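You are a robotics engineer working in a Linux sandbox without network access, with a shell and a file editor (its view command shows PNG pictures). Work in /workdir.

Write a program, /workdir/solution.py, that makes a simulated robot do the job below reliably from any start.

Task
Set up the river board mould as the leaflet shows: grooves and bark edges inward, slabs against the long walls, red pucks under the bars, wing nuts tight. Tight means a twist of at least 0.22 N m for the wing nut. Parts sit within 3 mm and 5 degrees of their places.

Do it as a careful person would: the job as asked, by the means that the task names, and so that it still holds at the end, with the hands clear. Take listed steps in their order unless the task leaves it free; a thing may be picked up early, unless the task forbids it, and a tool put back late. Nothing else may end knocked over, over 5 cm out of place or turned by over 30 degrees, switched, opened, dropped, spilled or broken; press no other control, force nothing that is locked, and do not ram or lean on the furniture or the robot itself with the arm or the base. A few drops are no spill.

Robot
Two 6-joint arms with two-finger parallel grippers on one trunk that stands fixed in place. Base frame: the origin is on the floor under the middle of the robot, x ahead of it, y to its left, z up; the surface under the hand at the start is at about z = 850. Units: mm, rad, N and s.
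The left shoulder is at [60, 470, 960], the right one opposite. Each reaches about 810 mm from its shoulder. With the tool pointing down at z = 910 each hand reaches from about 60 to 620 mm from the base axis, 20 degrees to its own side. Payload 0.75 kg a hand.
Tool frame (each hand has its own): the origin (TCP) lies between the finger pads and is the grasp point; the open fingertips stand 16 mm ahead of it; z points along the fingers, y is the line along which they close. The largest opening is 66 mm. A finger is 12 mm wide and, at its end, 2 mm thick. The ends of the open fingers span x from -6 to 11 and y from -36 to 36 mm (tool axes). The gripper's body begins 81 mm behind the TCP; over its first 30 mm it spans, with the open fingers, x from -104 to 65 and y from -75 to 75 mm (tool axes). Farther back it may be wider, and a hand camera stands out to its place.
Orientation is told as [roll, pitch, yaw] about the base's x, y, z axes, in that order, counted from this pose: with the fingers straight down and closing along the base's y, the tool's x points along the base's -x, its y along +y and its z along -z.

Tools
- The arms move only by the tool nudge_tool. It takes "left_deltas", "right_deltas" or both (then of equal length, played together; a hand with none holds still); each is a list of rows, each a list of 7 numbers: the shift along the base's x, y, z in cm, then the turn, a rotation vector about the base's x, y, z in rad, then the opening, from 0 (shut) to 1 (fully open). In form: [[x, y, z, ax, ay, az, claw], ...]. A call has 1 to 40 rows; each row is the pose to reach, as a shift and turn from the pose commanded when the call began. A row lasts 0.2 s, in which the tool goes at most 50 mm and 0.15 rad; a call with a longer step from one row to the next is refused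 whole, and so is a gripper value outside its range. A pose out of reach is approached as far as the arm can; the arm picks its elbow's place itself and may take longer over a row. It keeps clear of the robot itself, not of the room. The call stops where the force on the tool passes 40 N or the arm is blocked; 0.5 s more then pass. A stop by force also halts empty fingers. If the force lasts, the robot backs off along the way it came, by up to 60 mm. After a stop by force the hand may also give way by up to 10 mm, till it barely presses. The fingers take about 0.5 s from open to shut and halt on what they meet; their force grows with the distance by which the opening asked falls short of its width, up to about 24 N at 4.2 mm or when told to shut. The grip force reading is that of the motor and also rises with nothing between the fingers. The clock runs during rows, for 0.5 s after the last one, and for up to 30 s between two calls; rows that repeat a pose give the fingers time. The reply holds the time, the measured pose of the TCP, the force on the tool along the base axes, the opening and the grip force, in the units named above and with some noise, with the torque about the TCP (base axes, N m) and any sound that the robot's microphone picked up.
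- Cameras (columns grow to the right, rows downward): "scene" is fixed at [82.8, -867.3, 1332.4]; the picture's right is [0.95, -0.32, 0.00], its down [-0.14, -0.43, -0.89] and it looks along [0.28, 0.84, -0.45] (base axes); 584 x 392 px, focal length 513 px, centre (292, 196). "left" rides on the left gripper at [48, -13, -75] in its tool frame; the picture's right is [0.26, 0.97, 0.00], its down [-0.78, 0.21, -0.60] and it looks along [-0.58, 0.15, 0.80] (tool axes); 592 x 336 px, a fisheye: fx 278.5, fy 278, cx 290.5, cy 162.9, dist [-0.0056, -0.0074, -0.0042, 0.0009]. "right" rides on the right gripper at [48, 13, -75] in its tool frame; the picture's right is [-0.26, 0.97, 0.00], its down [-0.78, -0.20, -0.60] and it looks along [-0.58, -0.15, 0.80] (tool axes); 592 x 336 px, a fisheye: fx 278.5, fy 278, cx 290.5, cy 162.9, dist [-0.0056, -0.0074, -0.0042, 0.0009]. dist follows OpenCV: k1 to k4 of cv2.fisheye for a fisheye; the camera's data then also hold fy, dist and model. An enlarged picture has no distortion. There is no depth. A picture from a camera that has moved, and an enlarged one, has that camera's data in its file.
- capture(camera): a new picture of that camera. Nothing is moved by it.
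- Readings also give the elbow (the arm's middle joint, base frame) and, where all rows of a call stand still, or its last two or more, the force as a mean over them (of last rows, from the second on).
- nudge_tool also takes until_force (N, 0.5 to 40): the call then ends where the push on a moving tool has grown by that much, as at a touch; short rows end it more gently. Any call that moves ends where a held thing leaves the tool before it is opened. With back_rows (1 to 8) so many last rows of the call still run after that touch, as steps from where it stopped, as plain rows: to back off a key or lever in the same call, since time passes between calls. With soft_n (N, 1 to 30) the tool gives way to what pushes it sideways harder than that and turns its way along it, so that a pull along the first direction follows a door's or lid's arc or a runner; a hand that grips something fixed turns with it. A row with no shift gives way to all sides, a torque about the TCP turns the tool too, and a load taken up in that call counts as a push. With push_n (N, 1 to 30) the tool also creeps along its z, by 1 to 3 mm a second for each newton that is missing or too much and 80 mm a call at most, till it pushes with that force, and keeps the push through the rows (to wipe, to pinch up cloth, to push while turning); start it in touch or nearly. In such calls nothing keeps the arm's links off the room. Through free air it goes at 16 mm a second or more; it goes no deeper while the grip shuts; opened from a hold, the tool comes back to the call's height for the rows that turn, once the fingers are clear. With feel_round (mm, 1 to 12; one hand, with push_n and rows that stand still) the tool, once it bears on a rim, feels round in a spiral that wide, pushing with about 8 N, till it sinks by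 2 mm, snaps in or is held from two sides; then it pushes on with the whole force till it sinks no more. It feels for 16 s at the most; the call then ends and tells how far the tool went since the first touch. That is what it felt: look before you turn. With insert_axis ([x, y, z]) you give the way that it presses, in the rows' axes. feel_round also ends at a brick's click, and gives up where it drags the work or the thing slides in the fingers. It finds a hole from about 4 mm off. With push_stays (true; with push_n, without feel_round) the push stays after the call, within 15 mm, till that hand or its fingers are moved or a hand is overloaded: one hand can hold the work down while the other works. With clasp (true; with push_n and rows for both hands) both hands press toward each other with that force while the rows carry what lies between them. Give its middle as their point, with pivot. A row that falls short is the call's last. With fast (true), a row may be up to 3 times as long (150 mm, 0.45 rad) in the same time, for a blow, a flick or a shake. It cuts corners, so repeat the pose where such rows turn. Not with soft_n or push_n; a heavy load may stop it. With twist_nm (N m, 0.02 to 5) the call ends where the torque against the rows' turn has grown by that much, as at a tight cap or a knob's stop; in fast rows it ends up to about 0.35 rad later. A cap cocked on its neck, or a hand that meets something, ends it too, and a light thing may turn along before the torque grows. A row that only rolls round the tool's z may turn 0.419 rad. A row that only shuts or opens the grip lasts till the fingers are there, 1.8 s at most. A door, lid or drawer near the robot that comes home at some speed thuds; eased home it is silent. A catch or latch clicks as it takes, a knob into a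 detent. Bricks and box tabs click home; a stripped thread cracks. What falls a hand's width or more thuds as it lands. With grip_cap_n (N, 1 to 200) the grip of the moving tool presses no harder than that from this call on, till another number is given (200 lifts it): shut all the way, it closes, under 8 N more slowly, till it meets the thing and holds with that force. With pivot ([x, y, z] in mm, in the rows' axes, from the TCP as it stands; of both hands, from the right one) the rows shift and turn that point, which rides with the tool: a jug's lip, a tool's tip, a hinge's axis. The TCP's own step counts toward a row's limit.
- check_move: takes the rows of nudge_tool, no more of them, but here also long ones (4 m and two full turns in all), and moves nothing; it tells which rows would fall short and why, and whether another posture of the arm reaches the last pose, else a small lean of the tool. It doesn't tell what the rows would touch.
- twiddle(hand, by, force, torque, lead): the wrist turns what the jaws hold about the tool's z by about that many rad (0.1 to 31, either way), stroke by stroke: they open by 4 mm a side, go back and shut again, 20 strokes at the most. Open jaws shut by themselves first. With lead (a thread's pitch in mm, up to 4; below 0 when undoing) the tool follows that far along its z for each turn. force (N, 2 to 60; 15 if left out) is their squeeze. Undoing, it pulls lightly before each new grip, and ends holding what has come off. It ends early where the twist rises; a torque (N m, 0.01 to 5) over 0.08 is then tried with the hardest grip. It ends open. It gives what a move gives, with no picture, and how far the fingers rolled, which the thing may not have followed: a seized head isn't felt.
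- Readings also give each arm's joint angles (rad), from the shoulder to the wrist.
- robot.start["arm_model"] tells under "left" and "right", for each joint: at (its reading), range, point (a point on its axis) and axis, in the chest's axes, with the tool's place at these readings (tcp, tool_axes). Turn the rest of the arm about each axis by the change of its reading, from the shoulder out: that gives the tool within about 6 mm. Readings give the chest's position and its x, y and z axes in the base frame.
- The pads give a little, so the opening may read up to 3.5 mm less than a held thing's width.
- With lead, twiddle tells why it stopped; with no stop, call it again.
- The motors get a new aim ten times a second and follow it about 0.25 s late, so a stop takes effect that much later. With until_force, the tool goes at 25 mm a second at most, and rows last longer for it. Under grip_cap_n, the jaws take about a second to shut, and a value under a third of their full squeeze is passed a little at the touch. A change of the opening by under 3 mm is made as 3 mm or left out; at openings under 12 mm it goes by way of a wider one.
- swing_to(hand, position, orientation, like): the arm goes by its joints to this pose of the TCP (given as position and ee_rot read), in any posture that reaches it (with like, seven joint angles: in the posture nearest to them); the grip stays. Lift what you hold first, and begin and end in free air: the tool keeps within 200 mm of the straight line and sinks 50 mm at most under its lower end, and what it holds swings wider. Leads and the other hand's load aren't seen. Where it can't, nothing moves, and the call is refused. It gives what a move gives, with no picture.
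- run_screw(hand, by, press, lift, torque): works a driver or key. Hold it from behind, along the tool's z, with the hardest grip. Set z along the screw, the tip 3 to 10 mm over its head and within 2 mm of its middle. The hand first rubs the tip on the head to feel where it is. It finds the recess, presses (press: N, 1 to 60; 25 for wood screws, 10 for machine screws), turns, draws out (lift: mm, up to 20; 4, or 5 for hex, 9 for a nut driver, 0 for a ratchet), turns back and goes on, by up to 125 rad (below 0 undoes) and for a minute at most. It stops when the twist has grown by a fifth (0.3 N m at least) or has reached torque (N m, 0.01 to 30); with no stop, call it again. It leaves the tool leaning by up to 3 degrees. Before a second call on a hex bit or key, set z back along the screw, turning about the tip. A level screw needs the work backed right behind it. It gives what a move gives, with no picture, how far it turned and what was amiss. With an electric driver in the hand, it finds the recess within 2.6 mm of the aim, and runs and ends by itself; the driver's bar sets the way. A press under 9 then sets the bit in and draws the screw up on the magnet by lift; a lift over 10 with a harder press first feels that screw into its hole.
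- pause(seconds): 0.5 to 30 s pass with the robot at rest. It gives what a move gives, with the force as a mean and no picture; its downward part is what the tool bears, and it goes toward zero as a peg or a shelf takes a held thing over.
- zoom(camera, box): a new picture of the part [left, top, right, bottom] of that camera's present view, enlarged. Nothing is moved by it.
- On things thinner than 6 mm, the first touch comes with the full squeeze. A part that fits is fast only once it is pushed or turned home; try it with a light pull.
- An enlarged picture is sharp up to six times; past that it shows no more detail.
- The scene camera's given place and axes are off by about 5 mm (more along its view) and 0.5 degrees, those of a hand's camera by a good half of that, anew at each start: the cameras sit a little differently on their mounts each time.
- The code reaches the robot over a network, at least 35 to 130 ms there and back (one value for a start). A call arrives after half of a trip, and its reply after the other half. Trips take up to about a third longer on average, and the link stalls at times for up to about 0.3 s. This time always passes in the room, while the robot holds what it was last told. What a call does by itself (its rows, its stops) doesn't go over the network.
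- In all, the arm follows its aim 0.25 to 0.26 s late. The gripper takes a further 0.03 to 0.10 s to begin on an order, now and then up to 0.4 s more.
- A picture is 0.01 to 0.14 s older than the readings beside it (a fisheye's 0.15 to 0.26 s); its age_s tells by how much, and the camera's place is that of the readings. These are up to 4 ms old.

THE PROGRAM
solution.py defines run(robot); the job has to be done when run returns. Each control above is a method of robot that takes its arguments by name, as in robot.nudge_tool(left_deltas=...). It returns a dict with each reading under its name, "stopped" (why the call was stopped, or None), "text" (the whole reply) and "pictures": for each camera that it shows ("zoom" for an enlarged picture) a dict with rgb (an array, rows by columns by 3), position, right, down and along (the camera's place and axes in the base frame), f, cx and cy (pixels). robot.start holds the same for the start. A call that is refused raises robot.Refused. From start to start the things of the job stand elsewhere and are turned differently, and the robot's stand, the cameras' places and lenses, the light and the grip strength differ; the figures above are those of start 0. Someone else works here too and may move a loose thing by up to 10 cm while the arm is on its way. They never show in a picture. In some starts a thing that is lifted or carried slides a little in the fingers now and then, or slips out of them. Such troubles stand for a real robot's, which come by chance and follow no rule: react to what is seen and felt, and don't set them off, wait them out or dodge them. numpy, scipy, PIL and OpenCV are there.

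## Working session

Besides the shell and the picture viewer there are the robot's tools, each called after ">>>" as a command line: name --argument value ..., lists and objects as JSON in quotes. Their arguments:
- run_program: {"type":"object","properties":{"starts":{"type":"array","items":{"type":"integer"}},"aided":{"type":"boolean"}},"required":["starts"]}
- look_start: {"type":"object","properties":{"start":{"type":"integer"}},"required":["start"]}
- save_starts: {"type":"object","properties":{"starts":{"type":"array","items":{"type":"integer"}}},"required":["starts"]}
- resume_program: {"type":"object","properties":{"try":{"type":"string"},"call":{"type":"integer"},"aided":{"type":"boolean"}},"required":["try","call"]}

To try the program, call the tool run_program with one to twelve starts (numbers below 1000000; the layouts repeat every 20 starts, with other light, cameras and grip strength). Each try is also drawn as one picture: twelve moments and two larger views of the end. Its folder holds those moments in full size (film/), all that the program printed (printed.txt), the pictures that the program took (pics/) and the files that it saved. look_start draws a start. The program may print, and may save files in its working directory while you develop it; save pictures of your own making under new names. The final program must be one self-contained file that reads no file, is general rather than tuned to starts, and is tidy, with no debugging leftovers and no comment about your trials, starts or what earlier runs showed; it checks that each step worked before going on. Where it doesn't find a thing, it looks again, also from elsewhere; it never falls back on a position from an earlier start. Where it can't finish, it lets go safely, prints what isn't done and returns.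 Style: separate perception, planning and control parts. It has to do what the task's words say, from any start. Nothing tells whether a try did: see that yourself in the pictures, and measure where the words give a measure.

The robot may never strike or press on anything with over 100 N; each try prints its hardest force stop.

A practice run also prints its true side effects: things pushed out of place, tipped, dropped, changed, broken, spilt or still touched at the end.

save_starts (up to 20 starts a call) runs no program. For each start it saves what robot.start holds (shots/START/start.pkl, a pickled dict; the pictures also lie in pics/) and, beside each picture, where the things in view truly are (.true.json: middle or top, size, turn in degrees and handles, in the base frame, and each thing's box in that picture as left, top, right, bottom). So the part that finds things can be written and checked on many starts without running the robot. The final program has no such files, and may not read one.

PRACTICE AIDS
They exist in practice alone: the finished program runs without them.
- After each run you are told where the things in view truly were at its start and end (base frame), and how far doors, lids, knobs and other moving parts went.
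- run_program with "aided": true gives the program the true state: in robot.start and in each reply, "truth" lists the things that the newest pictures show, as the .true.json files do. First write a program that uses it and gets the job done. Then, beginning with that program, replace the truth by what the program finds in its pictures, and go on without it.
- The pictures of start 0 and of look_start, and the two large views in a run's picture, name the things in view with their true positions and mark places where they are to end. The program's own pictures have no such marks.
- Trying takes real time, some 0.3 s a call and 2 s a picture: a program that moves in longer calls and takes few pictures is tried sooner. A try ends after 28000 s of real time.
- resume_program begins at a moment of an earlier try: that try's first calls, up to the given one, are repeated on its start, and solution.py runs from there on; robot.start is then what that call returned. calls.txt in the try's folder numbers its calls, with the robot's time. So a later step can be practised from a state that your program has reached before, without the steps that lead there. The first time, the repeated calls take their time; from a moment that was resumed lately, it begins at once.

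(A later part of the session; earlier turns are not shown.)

View /workdir/tmp/a.png

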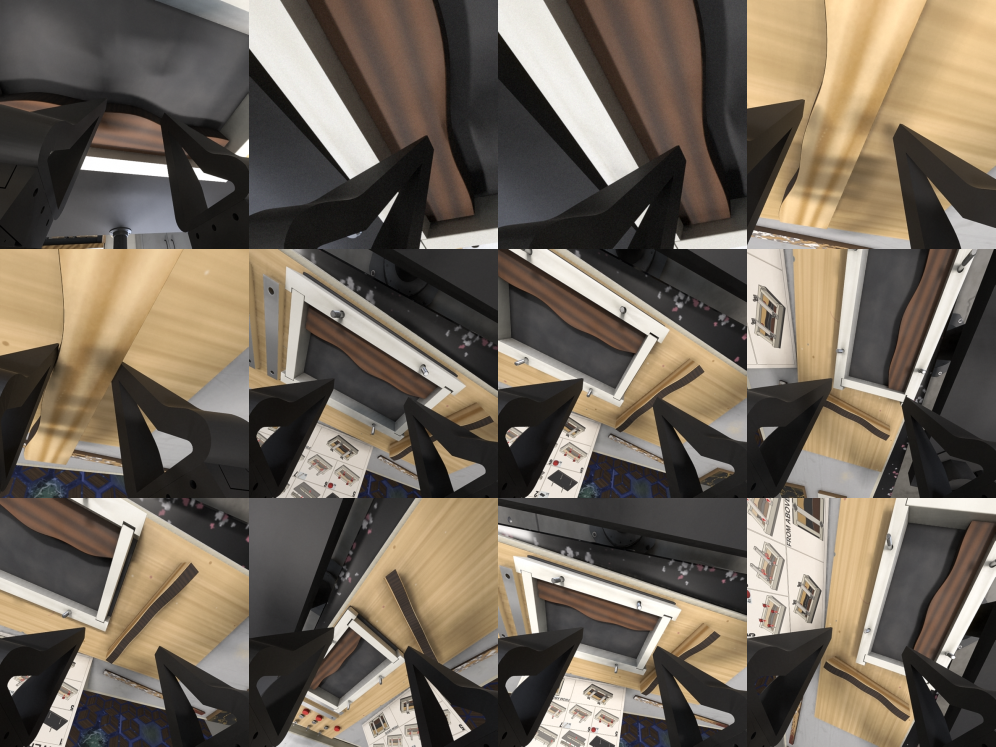

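```bash
cd /workdir && cat src/i_plan.py
```

```text
from h_space import *
# ======================================================================================
# Planning 2: where each part belongs, and the grasps and stopovers that take it there
# ======================================================================================

FLIPPED, ON_END = rot(EX * np.pi), rot(EY * np.pi / 2)
SLAB_Y = STUD_Y - LONG_WALL[1] / 2 - SLAB_BACK
SLAB_GAP, SLAB_PLAY = 23.0, 1.5
BAR_TOP = LONG_WALL[2] + BAR[2]
NUT_START = STUD_TOP - 9.0
SHOULDER_TORQUE = 11.95


def alike(kind, T, period=None):
    """The poses in which a part looks the same as at T."""
    turns = [rot_z(yaw) for yaw in np.arange(0, 2 * np.pi - 0.01, period or kind.period or 15 * DEG)]
    if kind in (END, CLAMP):
        turns += [R @ FLIPPED for R in turns]
    return T[..., None, :, :] @ np.array([turned(np.eye(4), R, kind.shape.centre * EZ) for R in turns])


class Place:
    """Where a part belongs in the mould's frame. It is set down at the offset from there, straight
    down from the height entry."""

    def __init__(self, kind, position, yaw, entry, offset=(0, 0, 0)):
        self.kind, self.T, self.entry, self.offset = kind, pose(position, rot_z(yaw)), entry, np.array(offset, float)
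        self.retouches = 0

    def poses(self, mould):
        """All poses that the part may be set down in."""
        return alike(self.kind, mould @ shifted(self.T, self.offset), 15 * DEG if self.kind is NUT else None)


def leaflet():
    """The places to fill, step by step."""
    sides, corners = (-1, 1), list(itertools.product((-1, 1), (1, -1)))
    return [[Place(LONG, (0, y * STUD_Y, 0), np.pi * (y > 0), STUD_TOP) for y in sides],
            [Place(END, (x * (GROOVE[0] + GROOVE[1]) / 2, 0, 0), np.pi / 2, LONG_WALL[2]) for x in sides],
            [Place(kind, (0, y * SLAB_Y, 0), np.pi * (y > 0), END_WALL[2], (0, -y * SLAB_GAP, 0))
             for kind, y in ((WALNUT_SLAB, -1), (ASH_SLAB, 1))],
            [Place(PUCK, (x * STUD_X, y * PUCK_Y, SLAB_HEIGHT), 0, 10) for x, y in corners],
            [Place(CLAMP, (x * STUD_X, 0, LONG_WALL[2]), np.pi / 2, STUD_TOP - LONG_WALL[2]) for x in sides],
            [Place(WASHER, (x * STUD_X, y * STUD_Y, BAR_TOP), 0, STUD_TOP - BAR_TOP) for x, y in corners],
            [Place(NUT, (x * STUD_X, y * STUD_Y, BAR_TOP + WASHER_HEIGHT), 0, STUD_TOP - NUT_START,
                   (0, 0, NUT_START - BAR_TOP - WASHER_HEIGHT)) for x, y in corners]]


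def misplacement(mould, part, place):
    """The step from a place to a part's pose, in the mould's axes. Turns that don't show are left out,
    and a slab that lies between the end walls is no farther along than they let it."""
    poses = alike(part.kind, place.T)
    steps = np.array([step_between(T, inv(mould) @ part.T) for T in poses])
    step = steps[np.linalg.norm(steps[:, 3:], axis=1).argmin()]
    if part.kind in SLABS and abs(step[0]) < 6 and abs(step[2]) < 3:
        step[0] = np.clip(step[0], -SLAB_PLAY, SLAB_PLAY)
    return step * [1, 1, 1, 1, 1, part.shape.big]


def pinches(kind):
    """The ways to pinch a part: the point between the pads, the line along which they close, the
    width there, and how far the fingertips reach past the point."""
    if kind is LONG:
        return [((x, 0, 28), EY, LONG_WALL[1], 8) for x in range(-60, 61, 15)]
    if kind is END:
        return [((x, 0, 20), axis, width, 4) for x in (-55, -25, 0, 25, 55)
                for axis, width in ((EY, END_WALL[1]), (EZ, END_WALL[2]))]
    if kind in SLABS:
        widths = ASH_WIDTHS if kind is ASH_SLAB else WALNUT_WIDTHS
        xs = np.linspace(-SLAB_LENGTH / 2, SLAB_LENGTH / 2, len(widths))
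        return [((xs[i], widths[i] / 2 - SLAB_BACK, 17), EY, widths[i], 5) for i in range(5, len(widths) - 5)
                if abs(widths[i + 1] - widths[i - 1]) < 3]
    if kind is CLAMP:
        return [((x, 0, 8), EY, BAR[1], 4) for x in range(0, 46, 15)]
    if kind is NUT:
        return [((0, 0, 6.5), EY, 2 * HUB_RADIUS, 3.5), ((0, 0, 16), EX, 2 * WING[2][0], 4),
                ((0, 0, HUB_HEIGHT / 2), EZ, HUB_HEIGHT, 3.5)]
    if kind is PUCK:
        return [((0, 0, PUCK_HEIGHT / 2), EY, 2 * PUCK_RADIUS, 3.5)]
    return [((0, 0, WASHER_HEIGHT / 2), EY, 2 * WASHER_RADIUS, sink) for sink in (3.5, 6.5)]


@functools.lru_cache(maxsize=None)
class Grasps:
    """The tool's poses in a part's frame, with the point and width pinched and a cost for a less sure grip."""

    def __init__(self, kind):
        rows = []
        leans = range(-180, 180, 15) if kind is END else range(-60, 61, 5) if kind is NUT else range(-40, 41, 5)
        for (point, closing, width, sink), side, lean in itertools.product(pinches(kind), (1, -1), leans):
            axial = kind is NUT and closing[2] > 0
            if side < 0 and not (kind.period == 2 * np.pi or kind is CLAMP or axial) or axial and abs(lean) > 15:
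                continue
            z = rot(closing * lean * DEG) @ (-EY if closing[2] else -EZ)
            R = np.c_[np.cross(side * closing, z), side * closing, z]
            T = pose(point - R @ (TIP - [0.3, 0, sink]), R)
            body = apply(T, gripper_clouds(round(width))[1])
            if min(solid.distance(body).min() for solid in kind.shape.solids) > 4:
                twist = 2 * (kind.mass * point[0] / 16) ** 2 + (point[0] / 100) ** 2
                doubt = 3 * (kind is NUT and width > 20) + 4 * axial + 0.6 * (kind is WASHER and sink < 5)
                rows.append((T, point, width, twist + doubt))
        self.poses, self.points, self.widths, self.costs = map(np.array, zip(*rows))


def lean_cost(tool_z, tool_x, leeway=0):
    """Steep tools and steep views from the camera are preferred."""
    lean, sight = (np.arccos(np.clip(-v[..., 2], -1, 1)) for v in (tool_z, 0.9 * tool_z - 0.436 * tool_x))
    return np.where(lean < (62 + 8 * leeway) * DEG, 2 * lean ** 2 + sight ** 2, np.inf)


def fitting(relief, kind, tools, openings, wedging, leeway):
    """How well open grippers fit in among the things: a cost, and how far each has to rise to clear the support."""
    costs, lifts = np.zeros(len(tools)), np.zeros(len(tools))
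    openings = np.minimum(np.rint(openings), FULL_OPENING)
    for opening in np.unique(openings):
        some = openings == opening
        fingers, body = (apply(tools[some], cloud) for cloud in gripper_clouds(opening))
        lift = np.maximum(relief.rise(fingers, 1.5) + (0 if kind is WASHER else 2), 0)
        tight = 0.5 * (relief.rise(fingers, 3) > lift + 1) + 0.4 * (relief.rise(fingers, 6) > lift + 1) \
            + 1.0 * (relief.rise(body, 12) + 12 > lift)
        if wedging:
            wedged = np.maximum(relief.rise(apply(tools[some], blade_cloud(opening)), 1.5) + 2, 3)
            tight, lift = tight + 3 * (lift >= 6), np.where(lift < 6, lift, wedged)
        fits = (lift < (9 if kind is WASHER else 6) + 6 * leeway) & (relief.rise(body, 6 - 3 * leeway) + 5 - 5 * leeway < lift)
        costs[some] = np.where(fits, tight + 0.05 * lift, np.inf)
        lifts[some] = lift
    return costs, lifts


def tool_costs(hand, relief, kind, tools, entry, openings, wedging=False, leeway=0):
    """What it costs a hand to come straight down from the height entry to each of the poses, and the rises.
    With leeway, the margins are used up that a plan keeps for a part that slides in the fingers."""
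    costs, lifts = lean_cost(tools[:, :3, 2], tools[:, :3, 0], leeway), np.zeros(len(tools))
    costs[np.linalg.norm(hand.chain.wrist(tools), axis=1) > sum(hand.chain.lengths[1:3]) + 15] = np.inf
    some = np.isfinite(costs)
    if some.any():
        costs[some] += np.maximum(*(strain(hand.chain, hand.angles_for(lifted(tools[some], height)), leeway)
                                    for height in (0, entry)))
        some = np.isfinite(costs)
        tight, lifts[some] = fitting(relief, kind, tools[some], openings[some], wedging, leeway)
        costs[some] += tight
    return costs, lifts


class Options:
    """What each hand's grasps cost on a part, with the tool's poses and openings. Of the part's
    poses, the skews about its length and the gaps beside it, the best one counts."""

    def __init__(self, hands, relief, kind, poses, entry, gaps, skews=(0,), picking=False):
        grasps, tried = Grasps(kind), []
        count = len(grasps.costs)
        for skew, (rank, gap) in itertools.product(skews, enumerate(gaps)):
            tools = (poses[:, None] @ turned(grasps.poses, rot(EX * skew), grasps.points.mean(0))).reshape(-1, 4, 4)
            openings = np.tile(np.minimum(grasps.widths + 2 * gap + 45 * abs(skew), FULL_OPENING), len(poses))
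            extra = np.where(np.abs(poses[:, 2, :3] @ grasps.poses[:, :3, 1].T) < 0.15, grasps.costs, np.inf).ravel() \
                + 15 * skew ** 2 + 1.5 * bool(skew) + 0.6 * rank
            tried.append((tools, openings, extra, np.full(len(extra), bool(skew))))
        tools, openings, extra, skewed = map(np.concatenate, zip(*tried))
        some, wedging, rows = np.isfinite(extra), picking and kind.shape.big, []
        for hand in hands:
            costs, lifts = extra.copy(), np.zeros(len(extra))
            more, lifts[some] = tool_costs(hand, relief, kind, tools[some], entry, openings[some], wedging)
            costs[some] += more + (picking and kind is WASHER) * 8 * (lifts[some] > 0) * (1 - tools[some, 2, 2] ** 2)
            best = costs.reshape(-1, count).argmin(0) * count + np.arange(count)
            chosen = poses[best // count % len(poses)]
            rows.append((costs[best], lifted(tools[best], lifts[best]), openings[best], chosen, skewed[best]))
        self.costs, self.tools, self.openings, self.poses, self.skewed = map(np.concatenate, zip(*rows))


def least_costs(hands, kind, poses):
    """Lower bounds of the costs of all grasps, for each of many sets of poses."""
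    grasps = Grasps(kind)
    xs, ys, zs = (np.einsum('paij,gj->pagi', poses[..., :3, :3], grasps.poses[:, :3, i]).astype(np.float32) for i in range(3))
    costs, bounds = np.where(np.abs(ys[..., 2]) < 0.15, grasps.costs + lean_cost(zs, xs), np.inf), []
    for hand in hands:
        wrists = apply(poses, apply(grasps.poses, [0, 0, -hand.chain.lengths[5]])) - hand.chain.shoulder
        spare = sum(hand.chain.lengths[1:3]) - np.linalg.norm(wrists, axis=-1)
        bounds.append((costs + np.where(spare > 3, 2 * np.maximum(1 - spare / 35, 0) ** 2, np.inf)).min(1))
    return np.hstack(bounds)


def stopovers(scene, part):
    """Poses in which a part can be put down for a while, on the board or on what is already in place."""
    kind, mould = part.kind, scene.plate.T
    relief = Relief(scene.board, [p for p in scene.parts if p is not part])
    support = Relief(scene.board, [p for p in scene.parts if p.place or p is scene.plate])
    rests, big = [UPRIGHT], kind.shape.big
    if abs(part.T[2, 1]) > 0.7:
        rests += {END: [ON_END], NUT: [ON_SIDE, ON_SIDE.T]}.get(kind, [])
    spots = box_corners((-330, -230, -110, -40, 0, 40, 110, 230, 280, 330), (-85, -47, 0, 47), (0,))
    grid = box_corners(np.linspace(-1, 1, 41 if big else 9), np.linspace(-1, 1, 9), (0,))
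    yaws = np.arange(0, max(kind.period - 0.01, 0.01), 15 * DEG)
    frames = (mould @ pose(spots[:, None], axis_turns(2, yaws))).reshape(-1, 4, 4)
    outward = (grid[:, None, :2] * box_corners((-1, 1), (-1, 1), (0,))[:, :2]).min(-1)
    corners = (outward > 0.45) & (np.abs(grid[:, :1]) < 0.82) if big else outward > 0.9
    found = []
    for R in rests:
        footprints = apply(frames, grid * (np.ptp(kind.shape.corners @ R.T, axis=0) / 2 + (5 if R is UPRIGHT else 18)))
        borne = support.at(footprints) > relief.at(footprints, 6).max(1)[:, None] - 0.9
        steady = (borne[..., None] & corners).any(1).all(1)
        found += [lifted(frame @ kind.resting(R, 0), np.median(support.at(points)[bears]) - frame[2, 3])
                  for frame, points, bears in zip(frames[steady], footprints[steady], borne[steady])]
    return np.array(found).reshape(-1, 4, 4)


class Move:
    """One hand picks a part up and puts it down in a place, or else at a stopover."""

    def __init__(self, part, hands, start, choice, place, stopover, cost):
        grasps = Grasps(part.kind)
        h, g = divmod(choice, len(grasps.costs))
        self.part, self.hand, self.place, self.stopover, self.cost = part, hands[h], place, stopover, cost
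        self.opening, self.width = start.openings[choice], grasps.widths[g]
        self.grasp = inv(part.T) @ start.tools[choice]
        labels = inv(part.T) @ start.poses[choice]
        self.point, self.closing = apply(labels, grasps.points[g]), labels[:3, :3] @ grasps.poses[g, :3, 1]


class Planner:
    """Finds the first move of the cheapest way, by at most two stopovers, from a part's pose to one of the places."""

    STOPOVER = 5.0

    def __init__(self, scene, kind, places, askew):
        self.scene, self.mould, self.kind, self.hands, self.places = scene, scene.plate.T, kind, scene.hands, places
        self.skews = np.arange(-askew, askew + 1, 8) * DEG
        self.parts = [p for p in scene.parts if p.kind is kind and not p.place]
        relief = Relief(scene.board, [p for p in scene.parts if p not in self.parts])
        self.ends = np.array([self._end_costs(relief, place) for place in places])

    def _end_costs(self, relief, place):
        costs = Options(self.hands, relief, self.kind, place.poses(self.mould), place.entry + 8, (3,)).costs
        if self.kind is NUT:
            grasps = Grasps(NUT)
            costs += np.tile(np.where(grasps.widths < 20, 8 * np.arccos(-grasps.poses[:, 2, 2]) ** 2, np.inf), len(self.hands))
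        return costs

    def _start(self, relief, part):
        options = Options(self.hands, relief, self.kind, alike(self.kind, part.T), 25, (7, 4, 3), self.skews, picking=True)
        options.costs += np.random.default_rng(part.setbacks).random(len(options.costs)) * max(part.setbacks - 1, 0)
        return options

    def _direct(self, part, start):
        totals = self.ends + np.where(start.skewed, np.inf, start.costs)
        place, choice = np.unravel_index(totals.argmin(), totals.shape)
        return Move(part, self.hands, start, choice, self.places[place], None, totals.min())

    def _by_stopover(self, part, start, limit):
        """The best move to a stopover, if the whole way costs less than the limit. Stopovers are
        rated by lower bounds, and checked in full only when they are on the best way."""
        relief = Relief(self.scene.board, [p for p in self.scene.parts if p is not part])
        poses = alike(self.kind, stopovers(self.scene, part))
        costs, checked, last = least_costs(self.hands, self.kind, poses), np.zeros(len(poses), bool), self.ends.min(0)
        while len(poses):
            one = (costs + last).min(1) + self.STOPOVER
            onward = costs + one[:, None]
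            two = (costs + onward.min(0)).min(1) + self.STOPOVER
            totals = (costs + start.costs).min(1) + np.minimum(one, two)
            first = totals.argmin()
            if totals[first] >= limit:
                break
            needed = [first] + [(onward + costs[first]).min(1).argmin()] * bool(two[first] < one[first])
            if checked[needed].all():
                return Move(part, self.hands, start, (costs[first] + start.costs).argmin(), None, poses[first, 0], totals[first])
            for i in needed:
                if not checked[i]:
                    exact = Options(self.hands, relief, self.kind, poses[i], 25, (7,)).costs
                    costs[i], checked[i] = np.maximum(exact - 0.5, costs[i]), True
        return None

    def next_move(self):
        """The move to make next, or None if no part can be brought to a place."""
        relief, starts, best = Relief(self.scene.board, self.scene.parts), {}, None
        for part in sorted(self.parts, key=lambda part: norm(part.at - self.mould[:3, 3])):
            starts[part] = self._start(relief, part)
            move = self._direct(part, starts[part])
            best = move if best is None or move.cost < best.cost else best
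            if best.cost < self.ends.min() + 1.5:
                break
        for part, start in sorted(starts.items(), key=lambda item: item[1].costs.min()):
            if start.costs.min() + self.ends.min() + self.STOPOVER + 2 < best.cost:
                best = self._by_stopover(part, start, best.cost - 1) or best
        return best if best and np.isfinite(best.cost) else None


def plan_move(scene, places):
    """The next move towards the places. Long walls may be taken a little askew, other parts only if need be."""
    kind = places[0].kind
    return next(filter(None, (Planner(scene, kind, places, askew).next_move() for askew in (24 * (kind is LONG), 40))), None)


def plan_slide(hand, relief, most_torque):
    """The shift over the free board that brings the held part near enough for the shoulder to lift it."""
    lengths = np.arange(0, 121, 8.0)
    shifts = lengths[:, None, None] * np.array([level(angle) for angle in np.arange(24) * 15 * DEG])
    tools = shifted(hand.tool, shifts)
    angles = hand.angles_for(tools.reshape(-1, 4, 4)).reshape(*shifts.shape[:2], 6)
    excess = (hand.own_torques(angles) + hand.load_torques(angles))[..., 1] - most_torque
    if excess[0, 0] < 0:
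        return np.zeros(3)
    rises = relief.rise(apply(tools, tool_cloud(hand)), 4.5)
    free = (rises < max(rises[0, 0], 0) + 4) & (strain(hand.chain, angles) <= strain(hand.chain, angles[0, 0]) + 1)
    costs = np.where(np.logical_and.accumulate(free), 500 * np.maximum(excess + 0.2, 0) + lengths[:, None], np.inf)
    return shifts.reshape(-1, 3)[costs.argmin()]


def best_release(hand, relief, poses, entry):
    """Of the poses for the held part, the one that suits the hand best, and its cost."""
    tools = poses @ inv(hand.part.grip)
    costs = tool_costs(hand, relief, hand.part.kind, tools, entry, np.full(len(tools), hand.opening + 5), leeway=1)[0]
    return min(zip(poses, costs), key=lambda option: option[1], default=(None, np.inf))


def steep_poses(hand, point, leans):
    """Poses of the tool with its tip at a point, leaning towards the shoulder and rolled every way."""
    turns, leans = (a.ravel() for a in np.meshgrid(np.arange(-165, 166, 15) * DEG, leans))
    R = rot_z(heading(point - hand.chain.shoulder)) @ axis_turns(1, -leans) @ axis_turns(2, turns) @ TOOL_DOWN
    return pose(point - R @ TIP, R)


def plan_spill(hand, relief, board):
    """A pose of the tool low over the free board, tilted sideways so that a washer let go of falls flat."""
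    spots = apply(board, box_corners((-280, 280), (0, 60), (BOARD_TOP + 17,)))
    tools = np.vstack([steep_poses(hand, spot, [30 * DEG]) for spot in spots])
    costs = tool_costs(hand, relief, WASHER, tools, 30, np.full(len(tools), 32.0))[0] - 20 * np.abs(tools[:, 2, 1])
    return tools[np.argmin(costs + 10 * (relief.at(apply(tools, TIP), 36) > relief.board_top + 1))]


def slab_gaps(mould, slab):
    """How far the two ends of a slab's sawn edge are from its long wall."""
    ends = apply(inv(mould @ slab.place.T) @ slab.T, [(x * SLAB_LENGTH / 2, -SLAB_BACK, 0) for x in (-1, 1)])
    return ends[:, 1] + SLAB_BACK


def plan_push(hands, relief, mould, slab):
    """The hand, its pose in the river and the way to go, to push a slab against its long wall."""
    gaps, widths = slab_gaps(mould, slab), ASH_WIDTHS if slab.kind is ASH_SLAB else WALNUT_WIDTHS
    x = 70 * (gaps[1] - gaps[0]) / max(gaps.sum(), 1.0) + (-4 if slab.kind is ASH_SLAB else -2)
    bark = np.interp(x, np.linspace(-SLAB_LENGTH / 2, SLAB_LENGTH / 2, len(widths)), widths) - SLAB_BACK
    direction, options = -(mould @ slab.place.T)[:3, 1], []
    for hand, away in itertools.product(hands, (9, 13, 17)):
        tools = steep_poses(hand, apply(slab.T, (x, bark + away, SLAB_HEIGHT - 11)), np.arange(0, 41, 5) * DEG)
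        costs, lifts = tool_costs(hand, relief, slab.kind, tools, 40, np.zeros(len(tools)))
        costs += strain(hand.chain, hand.angles_for(shifted(tools, direction * (gaps.mean() + away + 5)))) + 0.3 * lifts \
            + 0.5 * np.abs(np.sin(2 * np.arcsin(np.clip(tools[:, :3, 1] @ direction, -1, 1))))
        options.append((costs.min(), hand, lifted(tools, lifts)[costs.argmin()], away))
    cost, hand, tool, away = min(options, key=lambda option: option[0])
    trace('   push plan', hand.name, cost, away, x, gaps)
    return (hand, tool, direction, np.interp(x, (-SLAB_LENGTH / 2, SLAB_LENGTH / 2), gaps), away) if np.isfinite(cost) else None


# How parts are led in. A row gives the shift along and across the part, the height of its lowest edge's middle over
# the entry, and the degrees by which its leading end and its leading side dip. The first row is the start, the others
# are steps from there. A level step ends at a touch.
STRAIGHT = [(0, 0, 3, 0, 0)]
INTO_GROOVES = [(-2.5, -3, 6, 1.5, 12), (0, 0, -12, 0, 0), (7, 0, 0, 0, 0), (0, 0, -2, -2, 0), (0, 6.5, 0, 0, 0),
                (0, 0, -7, 0.5, -7), (0, -0.5, -5, 0, -5)]
BETWEEN_WALLS = [(-4, 0, 10, 2.5, 0), (0, 0, -13, 0, 0), (9, 0, 0, 0, 0), (0, 0, -9, -2.5, 0), (-0.5, 0, -8, 0, 0)]
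SPIRAL = [(r * np.cos(a), r * np.sin(a), 0) for r, a in zip(np.linspace(1.5, 4.5, 25), np.arange(25) * np.pi / 4)]


class Way:
    """How a kind of part goes into its place: the rows that lead it in, how closely it has to start,
    how far from its middle the points lie that have to meet the mould, its play once it is in, and
    how far over its place it may be let go of."""

    def __init__(self, kind, rows, tolerance, reach, play, fall):
        self.kind, self.start, self.steps, self.fall = kind, np.array(rows[0], float), np.array(rows[1:], float), fall
        self.tolerance, self.play, self.keys = tolerance, play, np.array([[-reach, 0, 0], [reach, 0, 0]], float)

    def pose(self, T, row, ends=1, sides=1):
        """The part's pose at a row, where T is its pose at the entry."""
        along, size = T[:3, 0] * ends, np.ptp(self.kind.shape.corners, axis=0)
        across = np.cross(EZ, along) * sides
        edge = apply(T, self.kind.shape.centre) - EZ * size[2] / 2 + across * size[1] / 2
        x, y, z, pitch, roll = row
        return shifted(turned(T, rot(np.cross(EZ, along * pitch + across * roll) * DEG), edge), along * x + across * y + EZ * z)


WAYS = {way.kind: way for way in (
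    Way(LONG, STRAIGHT, 0.9, STUD_X, 0.4, 3.5), Way(END, INTO_GROOVES, 1.4, END_WALL[0] / 2, 0.5, 3.5),
    *(Way(kind, BETWEEN_WALLS, 2.0, SLAB_LENGTH / 2, SLAB_PLAY, 3.5) for kind in SLABS),
    Way(PUCK, STRAIGHT, 0.9, 0, 1.2, 6), Way(CLAMP, STRAIGHT, 1.1, STUD_Y, 0.6, 3.5),
    Way(WASHER, STRAIGHT, 0.7, 0, 0.4, 8), Way(NUT, STRAIGHT, 0.7, 0, 0.3, 6))}
```

View /workdir/runs/044_start118/film.png

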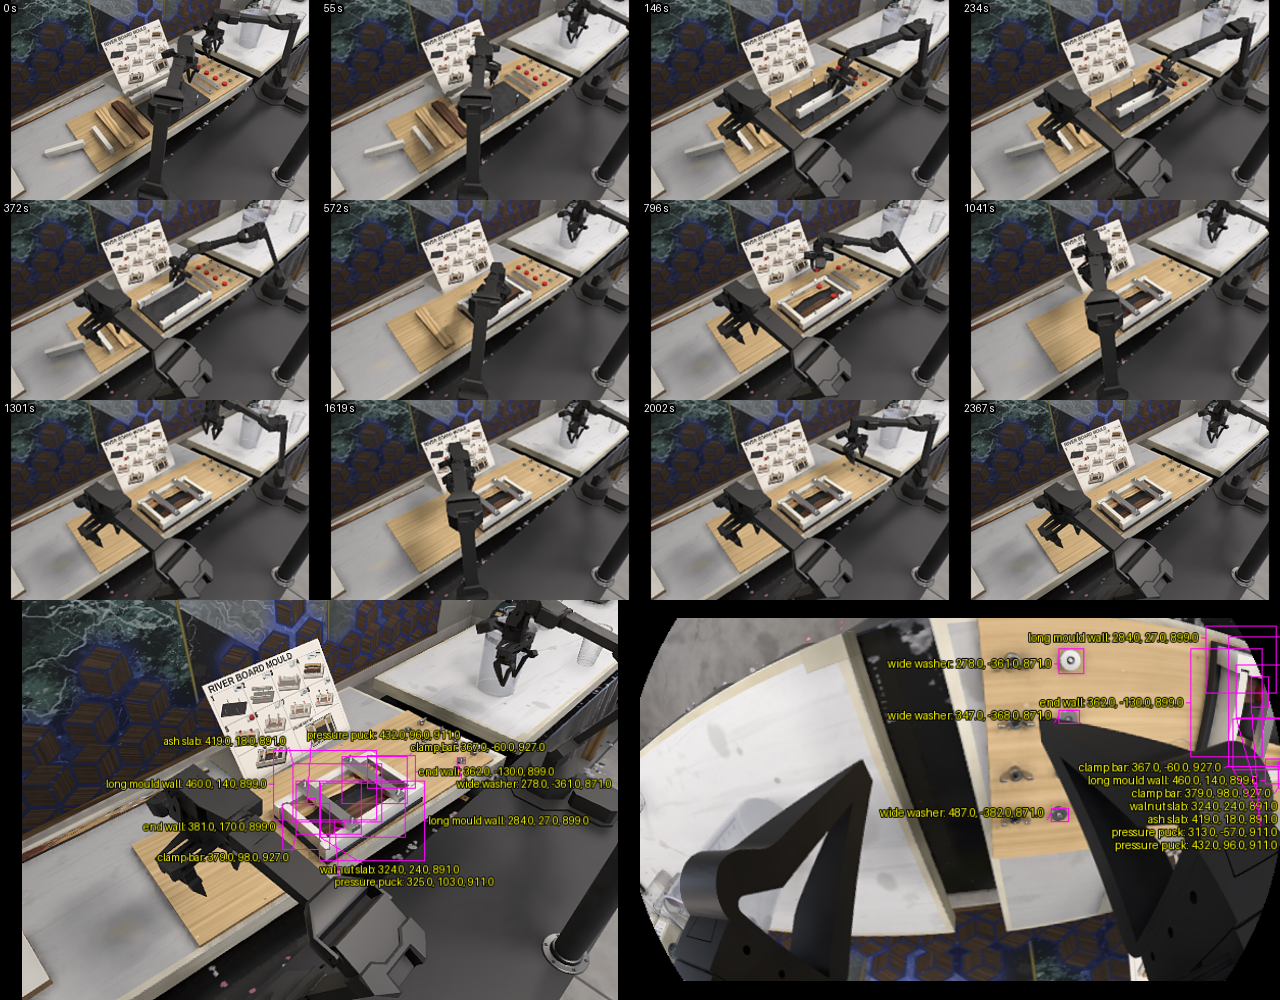

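```bash
cd /workdir && cat src/l_work.py
```

```text
from k_survey import *
# ======================================================================================
# Control 3: looking, travelling, picking up and putting down
# ======================================================================================


class Lost(Setback):
    """A part isn't where it was thought to be."""

    def __init__(self, part):
        super().__init__(f'lost sight of the {part.name}')
        self.part = part

    def __reduce__(self):  # dev
        return Lost, (self.part,)  # dev


def squared_up(grip, point, closing, play):
    """A part's pose in the tool's frame once the pads have centred it and turned it square, but for
    some play about its length."""
    closing, point = grip[:3, :3] @ closing, apply(grip, point)
    turn = rotvec(rot_between(closing, EY * np.sign(closing[1])))
    turn -= grip[:3, 0] * np.clip(turn @ grip[:3, 0], -play, play)
    return shifted(turned(grip, rot(turn), point), -EY * point[1])


def slack(part, size):
    """The covariance and pivot of a step that a part may have made, in the fingers or on what it stands on."""
    if part.hand:
        turns = [0.4 if part.kind is LONG else 0.1, 1.5 if part.shape.big else 3, 0.1]
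        return spread(np.array([1.2, 0.03, 1.2]) * size, np.array(turns) * size), TIP
    return spread([size, size, 0], [0, 0, size * 50 / part.shape.radius]), apply(part.T, part.shape.centre)


def slips(part, far=False):
    """Larger steps that a part is apt to make, in its own frame: turns and slides in the fingers, or a nut's spin."""
    if not part.hand:
        return pose(R=axis_turns(2, np.arange(0, 180, 9 if part.kind is NUT and part.T[2, 2] > 0.9 and not far else 180) * DEG))
    if far:
        rolls, swings, shifts = (0,), np.array([-32, -20, -10, 10, 20, 32]), box_corners((0,), (0,), (-7, 0, 7))
    else:
        rolls = (0, 7, -7, 14, -14) if part.kind is LONG else (0,)
        swings, shifts = np.array([0, 6, -6, 12, -12, 20, -20]), np.zeros((1, 3))
    turns = [rot(np.array([roll, swing, 0]) * DEG) for swing in swings * (1 if part.shape.big else 2) for roll in rolls]
    grips = [shifted(turned(part.grip, R, TIP), step) for R in turns for step in shifts]
    return inv(part.grip) @ np.array([*grips, *shifted(part.grip, box_corners((-5, 0, 5), (0,), (-6, 0, 5)) * (2 if far else 1))])


class Worker:
    def __init__(self, scene, arms):
        self.scene, self.arms, self.plate = scene, {arm.hand: arm for arm in arms}, scene.plate
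        self.taken_at, self.taken_width, self.mould_checked, self.supports = None, 0, False, {}

    def relief(self):
        return Relief(self.scene.board, [part for part in self.scene.parts if not part.hand])

    def jostled(self, size):
        """Allow for the mould's having been pushed by about size mm."""
        self.scene.loosen(self.plate, *slack(self.plate, size))
        for part in self.scene.parts:
            if part.place and WAYS[part.kind].play > 1:
                self.scene.loosen(part, *slack(part, min(size / 4, 0.3)))
            elif part.place and part.shape.big:
                self.scene.fix(part, self.plate, part.place, self.plate.T @ part.seat, WAYS[part.kind].play)

    def unsettle(self, part, size):
        """Allow for a part's having moved by about size mm. What sits firmly in the mould takes that along."""
        covariance, pivot = slack(part, size)
        if part.place and WAYS[part.kind].play < 1:
            self.scene.loosen(self.plate, *slack(self.plate, size))
            covariance = spread(0, [0, 0, 2.5 * size * (part.kind is NUT)])
        self.scene.loosen(part, covariance, pivot)

    def loaded_arm(self):
        return next((arm for arm in self.arms.values() if arm.hand.part), None)

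    def fitted(self, shot, part):
        """A fit without the other parts that the shot doesn't bear out, and the support of the given part."""
        fit = self.scene.fit(shot, fingers=shot.opening > 5, wide=True)
        fit.supports = {p: evenly_supported(fit, twin) for p, twin in fit.twins.items() if fit.support(twin)[1] >= 12}
        astray = [fit.twins[p] for p, support in fit.supports.items() if support < 0.25 and p is not part]
        fit.supports = {p: support for p, support in fit.supports.items() if fit.support(fit.twins[p])[1] >= 40}
        if astray:
            fit.leave_out(astray)
        trace('   fit', shot.hand.name, np.round(fit.support(), 2), fit.strayed()[:6] * [1, 1, 1, 57, 57, 57], [f'{p.name} {s:.2f}' for p, s in fit.supports.items()])
        return fit, evenly_supported(fit, fit.twins[part]) if part in fit.twins else 0.0

    def glance(self, arm):
        """Learn from a wide picture, and return it."""
        shot = arm.shoot_wide()
        fit = self.fitted(shot, arm.hand.part)[0]
        if fit.support()[0] > 0.45:
            self.supports = fit.supports
            self.scene.accept(fit)
        else:
            self.supports = {part: 0 for part in fit.supports if part.place or part is self.plate}
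        snapshot(shot.refresh(), self.scene.parts + shot.screens, 'look')
        return shot

    def mould_support(self):
        """How well the last wide picture bore the mould out."""
        return np.mean([support for part, support in self.supports.items()
                        if part is self.plate or part.place and part.shape.big] or [1])

    def sight_mould(self, arm):
        """See that the mould is where it is thought to be, before the held part comes down on it."""
        checked, self.mould_checked = self.mould_checked, False
        for size, height in ((0, 0), (5, 0), (5, 70)):
            if size:
                self.jostled(size)
            if height:
                arm.rise(height)
            self.glance(arm)
            trace('   mould', round(self.mould_support(), 2))
            if self.mould_support() > (0.35 if checked else 0.5):
                return
        raise Lost(self.plate)

    def likeliest_slip(self, shot, part, T, steps):
        """The slip from the pose T after which the shot bears a part out best."""
        others, supports = [p for p in self.scene.parts if p is not part], []
        covariance, pivot = slack(part, 1.5)
        axes = own_axes(part.hand.tool) @ lever(pivot, part.grip[:3, 3]) if part.hand else lever(pivot, part.at)
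        for step in steps:
            body = Body(part.name, part.shape, T @ step)
            fit = Fit([shot], [body], [body], axes @ covariance @ axes.T + spread(0.2, 0.1), others).settle((5, 2))
            supports.append(evenly_supported(fit, body))
        trace('   slips', np.round(supports, 2))
        return steps[np.argmax(supports)]

    def observe(self, arm, part, size, points=None, least=0.4):
        """Learn from a picture of a part that may have moved by about size mm. Where that doesn't
        fit, wider steps and slips are tried. Returns whether the part was seen."""
        corners = apply(part.T, part.shape.corners)
        shot = arm.shoot(corners if points is None else np.vstack([corners, points]), 110)
        before, grip, was, best = self.scene.catch_up(shot), part.grip, part.T, None
        good = 0.6 if part.kind is NUT else 0.66
        stages = (size, None, good), (2, slips(part), good), (4, None, least + 0.05), (2, slips(part, far=True), 0)
        for size, steps, enough in stages:
            if steps is not None and len(steps) == 1:
                continue
            step = np.eye(4) if steps is None else self.likeliest_slip(shot, part, best[0].twins.get(part, part).T, steps)
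            self.scene.covariance, part.T, part.grip = before.copy(), was @ step, grip @ step if part.hand else None
            self.unsettle(part, size)
            if size > 3:
                self.scene.loosen_hand(arm.hand, spread(0.8, 0.2))
            if size > 3 and part.hand:
                self.scene.loosen(part, spread([0, 1, 0], [3, 0, 1]), TIP)
            fit, support = self.fitted(shot, part)
            if best is None or support > best[1] + (0.15 if part.hand and steps is not None else 0.1):
                best = fit, support, self.scene.covariance, part.T, part.grip
            if best[1] > enough:
                break
        fit, support, self.scene.covariance, part.T, part.grip = best
        if support > least:
            self.scene.accept(fit)
            trace('   saw', part.name, round(support, 2), step_between(was, part.T) * [1, 1, 1, 57, 57, 57])
        snapshot(shot.refresh(), self.scene.parts + shot.screens, 'see')
        return support > least

    def travel(self, arm, goal, opening=None, gap=22):
        """Go over everything to the joint angles goal, once the other arm is out of the way."""
        relief = self.relief()
        for other in self.arms.values():
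            if other is not arm and not other.parked:
                self.park(other)
        arm.anchor()
        arm.claw = arm.claw if opening is None else opening / FULL_OPENING
        arm.glide(route(arm.hand, relief, goal, tool_cloud(arm.hand, opening), gap), 0.55 if arm.hand.part else 0.75, hold=2)

    def park(self, arm):
        arm.park(route(arm.hand, self.relief(), arm.parking, tool_cloud(arm.hand))[:-1])

    def hover_height(self, arm, tool, opening, gap):
        return max(self.relief().rise(apply(tool, tool_cloud(arm.hand, opening)), 9), 0) + gap

    def hover(self, arm, tool, opening, gap):
        """The joint angles at which the tool is clear of everything, over the given pose."""
        return raised_angles(arm.hand, arm.hand.angles_for(tool), self.hover_height(arm, tool, opening, gap))

    def pick(self, move):
        arm, hand, part = self.arms[move.hand], move.hand, move.part
        small = not part.shape.big
        self.travel(arm, self.hover(arm, part.T @ move.grasp, move.opening, 22), move.opening)
        expected = part.T
        if not self.observe(arm, part, 0.7, least=max(0.52 - 0.1 * part.setbacks, 0.28)):
            raise Lost(part)
        if norm(step_between(expected, part.T) * np.repeat([1, part.shape.radius * bool(part.kind.period)], 3)) > 6:
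            raise Setback('the part lies otherwise than planned for')
        tool = part.T @ turned(move.grasp, rot_z(0 if part.kind.period else -step_between(expected, part.T)[5]), np.zeros(3))
        fingers = apply(tool, gripper_clouds(round(move.opening))[0])
        grounded = part.kind is WASHER and fingers[:, 2].min() > part.at[2] - 1.2
        if grounded:
            tool = shifted(tool, (part.at - fingers[fingers[:, 2] < fingers[:, 2].min() + 0.9].mean(0)) * [1, 1, 0])
        height = self.hover_height(arm, tool, move.opening, 12)
        arm.home_in(hand.tool_at(self.hover(arm, tool, move.opening, 12)), 2.5, height=7, tries=4)
        arm.through([lifted(tool, 1)])
        if not arm.home_in(tool, 1.2 if small else 2.0, height=1.5 if small else 2.5, tries=5):
            trace('   blocked')
            raise Lost(part)
        if grounded:
            arm.press(lambda: arm.misses(tool, TIP)[2] + 1, 2.5)
        skew = np.arcsin(min(norm(np.cross(part.T[:3, :3] @ move.closing, hand.tool[:3, 1])), 1)) / DEG
        arm.set_opening(0)
        trace('   shut', hand.opening, move.width, 'skew', round(skew, 1))
        if abs(hand.opening - move.width + 0.5) > 3.5:
            arm.set_opening(move.opening)
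            raise Lost(part)
        play = (6 + 3 * max(hand.opening - move.width - 0.2, 0)) * DEG if skew > 5 else 0
        self.scene.attach(part, hand, squared_up(inv(hand.tool) @ part.T, move.point, move.closing, play))
        wobble = 1.5 if small else 0.4
        shifts, turns = [1 + skew / 15, 0.4, 1 + skew / 12], [wobble + skew / 7, 1 + skew / 10, wobble + skew / 20]
        self.scene.loosen(part, spread(shifts, turns), TIP)
        self.taken_at, self.taken_width = hand.tool, hand.opening
        slide = plan_slide(hand, self.relief(), SHOULDER_TORQUE - 0.15 * part.setbacks)
        if slide.any():
            trace('   slide in', slide)
            arm.relax()
            arm.through([shifted(hand.tool, slide)], 0.15, free=False)
        arm.bearing, self.taken_at = True, hand.tool
        arm.rise(max(height + 10, self.hover_height(arm, hand.tool, None, 12) * slide.any()))
        self.check_load(arm, 1)

    def holds(self, arm):
        return abs(arm.hand.opening - self.taken_width) < 5

    def check_load(self, arm, slip, points=None):
        """See how the held part sits, as it may have slid in the fingers."""
        part = arm.hand.part
        if not self.holds(arm) or not self.observe(arm, part, slip, points):
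            raise Lost(part)

    def put(self, place, stopovers=None):
        """Put the held part in its place, or else down in one of the given poses."""
        arm = self.loaded_arm()
        hand, part = arm.hand, arm.hand.part
        way, entry = WAYS[part.kind], place.entry if place else 10
        poses = place.poses(self.plate.T) if place else alike(part.kind, stopovers).reshape(-1, 4, 4)
        T, cost = best_release(hand, self.relief(), poses, entry + 5)
        trace('   release cost', cost)
        if not np.isfinite(cost):
            raise Setback('the grip does not suit the place')
        local = inv(self.plate.T) @ T
        targets = apply(lifted(T, entry), way.keys)
        over = hand.tool_at(self.hover(arm, T @ inv(part.grip), None, 18))
        if place:
            over = lookout(hand, over, targets)
        self.travel(arm, self.hover(arm, over, None, max(0, 18 + self.relief().rise(apply(over, tool_cloud(hand)), 9))))
        self.check_load(arm, 1, targets)
        if place:
            self.sight_mould(arm)
        if place and part.kind is not PUCK:
            self.lead_in(arm, place, local)
        else:
            height = self.finger_room(hand, self.plate.T @ local) + 3
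            tool = lifted(self.plate.T @ local, height + 1) @ inv(part.grip)
            arm.through([hand.tool_at(self.hover(arm, tool, None, 10)), lifted(tool, 3)])
            self.check_load(arm, 0.3)
            tool = lifted(self.plate.T @ local, height) @ inv(part.grip)
            arm.home_in(tool, way.tolerance if place else 2.5, apply(part.grip, way.keys), 1.7, 8)
        self.set_down(arm, local, way.fall if place else 6)
        self.let_go(arm, place, local)

    def finger_room(self, hand, T):
        """How far the held part has to stay over the pose T, for the fingers to have room to open."""
        fingers = apply(T @ inv(hand.part.grip), gripper_clouds(round(hand.opening + 7))[0])
        return np.clip(self.relief().rise(fingers, 1.5) + 1, 0, 12)

    def sinking(self, arm, T):
        """How far both ends of the held part are below where they would be at the pose T."""
        part = arm.hand.part
        misses = arm.misses(T @ inv(part.grip), apply(part.grip, WAYS[part.kind].keys))
        trace('      misses', misses.ravel())
        return misses[:, 2].min()

    def lead_in(self, arm, place, local):
        """Start the held part into its place."""
        hand, part, way = arm.hand, arm.hand.part, WAYS[arm.hand.part.kind]

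        def entry():
            return lifted(self.plate.T @ local, place.entry)

        def tool(row, signs):
            return way.pose(entry(), row, *signs) @ inv(part.grip)

        choices = sorted(itertools.product((1, -1), repeat=2),
                         key=lambda signs: strain(hand.chain, hand.angles_for(tool(way.start, signs))))
        for attempt in range(3 if len(way.steps) else 5):
            signs = choices[(attempt + 3 * part.setbacks) // 2 % 3]
            arm.through([hand.tool_at(self.hover(arm, tool(way.start, signs), None, 6)), lifted(tool(way.start, signs), 2)])
            self.check_load(arm, 0.3)
            arm.home_in(tool(way.start, signs), way.tolerance, apply(part.grip, way.keys), tries=8)
            if len(way.steps):
                self.wedge_in(arm, way, functools.partial(tool, signs=signs))
            else:
                self.peg_in(arm, entry())
            self.jostled(0.7)
            self.check_load(arm, 1)
            if self.sinking(arm, entry()) > (8 if len(way.steps) else 3):
                return
            arm.relax()
            arm.rise(max(self.sinking(arm, entry()), 0) + 12)
            self.check_load(arm, 1)
        raise Setback('found no way in')

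    def peg_in(self, arm, entry):
        """Press the held part lightly on the studs, and rub it round on them if it doesn't sink."""
        sinking, step = functools.partial(self.sinking, arm, entry), 3 if arm.hand.part.kind is WASHER else 4.5
        if not arm.press(sinking, step, 4.5):
            pressed = arm.hand.tool_at(arm.aim)
            arm.through([*shifted(pressed, np.array(SPIRAL)), lifted(pressed, -1)], 0.06, free=False, hold=2)
            if sinking() > 2:
                arm.press(sinking, step, 4.5)

    def wedge_in(self, arm, way, tool):
        """Dip one corner of the held part into the gap, slide it up to the sides, and level it."""
        row = way.start
        for step in way.steps:
            if step[2:].any():
                row = row + step
                arm.through([tool(row)], 0.08, free=False)
            else:
                row = row + unit(step) * arm.slide(unit((tool(row + step) - tool(row))[:3, 3]), norm(step))

    def set_down(self, arm, local, early):
        """Lower the held part straight down to the height of the pose local in the mould's frame, or as
        far as the fingers can go with it. It may come to rest so many mm early."""
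        hand, part, T = arm.hand, arm.hand.part, self.plate.T @ local
        tilted = part.kind in (WASHER, NUT)
        T = stepped(T, step_between(T, part.T) * [1, 1, 0, tilted, tilted, 1])
        T, last = lifted(T, self.finger_room(hand, T)), -np.inf
        if part.kind is not PUCK:
            arm.through([T @ inv(part.grip)], 0.15, free=False)
        arm.bearing = False
        for depth in (1, 4, 7, 10):
            if part.kind is PUCK:
                arm.dip(-self.sinking(arm, T))
            else:
                arm.through([lifted(T, -depth) @ inv(part.grip)], 0.1, free=False)
            if self.sinking(arm, T) <= -early:
                self.check_load(arm, 1)
            sunk = self.sinking(arm, T)
            if sunk > -1.5 or -early < sunk < last + 0.7:
                return
            last = sunk
        raise Setback('the part does not go down')

    def let_go(self, arm, place, local):
        hand, part = arm.hand, arm.hand.part
        arm.relax()
        self.scene.detach(part)
        self.scene.set_level(part, self.plate.T @ local)
        self.jostled(0.4)
        if place:
            play, T = WAYS[part.kind].play, self.plate.T @ local
            T = T if part.shape.big else pose(T[:3, 3], part.T[:3, :3])
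            self.scene.fix(part, self.plate, place, part.T if play > 1 else T, play)
        arm.set_opening(hand.opening + 7)
        arm.rise(self.hover_height(arm, hand.tool, None, 25))
        if not self.observe(arm, part, 0 if place else 1.5):
            raise Lost(part)
        trace('   placed', step_between(local, inv(self.plate.T) @ part.T) * [1, 1, 1, 57, 57, 57])

    def on_stud(self, part):
        local = apply(inv(self.plate.T), part.at)
        return part.kind in (WASHER, NUT) and norm(np.abs(local[:2]) - [STUD_X, STUD_Y]) < 3 and local[2] < STUD_TOP - 4

    def put_back(self, arm):
        """Let go of a part whose pose in the fingers isn't known, low over the spot that it was taken from.
        A washer's peg is no place for that."""
        hand, part = arm.hand, arm.hand.part
        tool = lifted(self.taken_at, 3 if part.shape.big else 9)
        if part.kind is WASHER:
            tool = plan_spill(hand, self.relief(), self.scene.board)
        self.travel(arm, self.hover(arm, tool, None, 30), gap=22 + part.shape.radius / 4)
        arm.home_in(hand.tool_at(self.hover(arm, tool, None, 30)), 4, height=10, tries=2)
        arm.through([tool], 0.1)
        self.drop(arm)

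    def drop(self, arm):
        """Open the fingers and take it that the hand is empty."""
        self.scene.detach(arm.hand.part)
        arm.bearing = False
        arm.set_opening(max(arm.hand.opening + 8, 14))
        arm.rise(50)

    def push(self, slab):
        """Push a slab towards its long wall, with shut fingers at its bark."""
        plan = plan_push(self.scene.hands, self.relief(), self.plate.T, slab)
        if plan is None:
            raise Setback('no hand reaches the bark')
        hand, tool, direction, gap, away = plan
        arm, grip = self.arms[hand], inv(slab.T) @ tool
        self.travel(arm, self.hover(arm, tool, 50, 18), 50)
        if not self.observe(arm, slab, 0.3):
            raise Lost(slab)
        tool = slab.T @ grip
        arm.set_opening(0)
        arm.home_in(hand.tool_at(self.hover(arm, tool, 0, 10)), 2.5, height=7, tries=4)
        arm.through([tool])
        arm.home_in(tool, 2.5, height=2.5, tries=3)
        origin = hand.tool[:3, 3]
        arm.slide(direction, gap + away + 4, lag=5.5, first=gap + away - 6)
        pushed = (hand.tool[:3, 3] - origin) @ direction
        arm.through([shifted(hand.tool, -4 * direction)])
        arm.rise(self.hover_height(arm, hand.tool, 50, 25))
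        arm.set_opening(50)
        left = np.clip(gap + away - 6 - pushed, 0.3, gap)
        self.scene.fix(slab, self.plate, slab.place, self.plate.T @ shifted(slab.place.T, unit(slab.place.offset) * left), 1.5)
        self.jostled(1.2)
        if not self.observe(arm, slab, 1):
            raise Lost(slab)
        trace('   pushed', pushed, slab_gaps(self.plate.T, slab))
```

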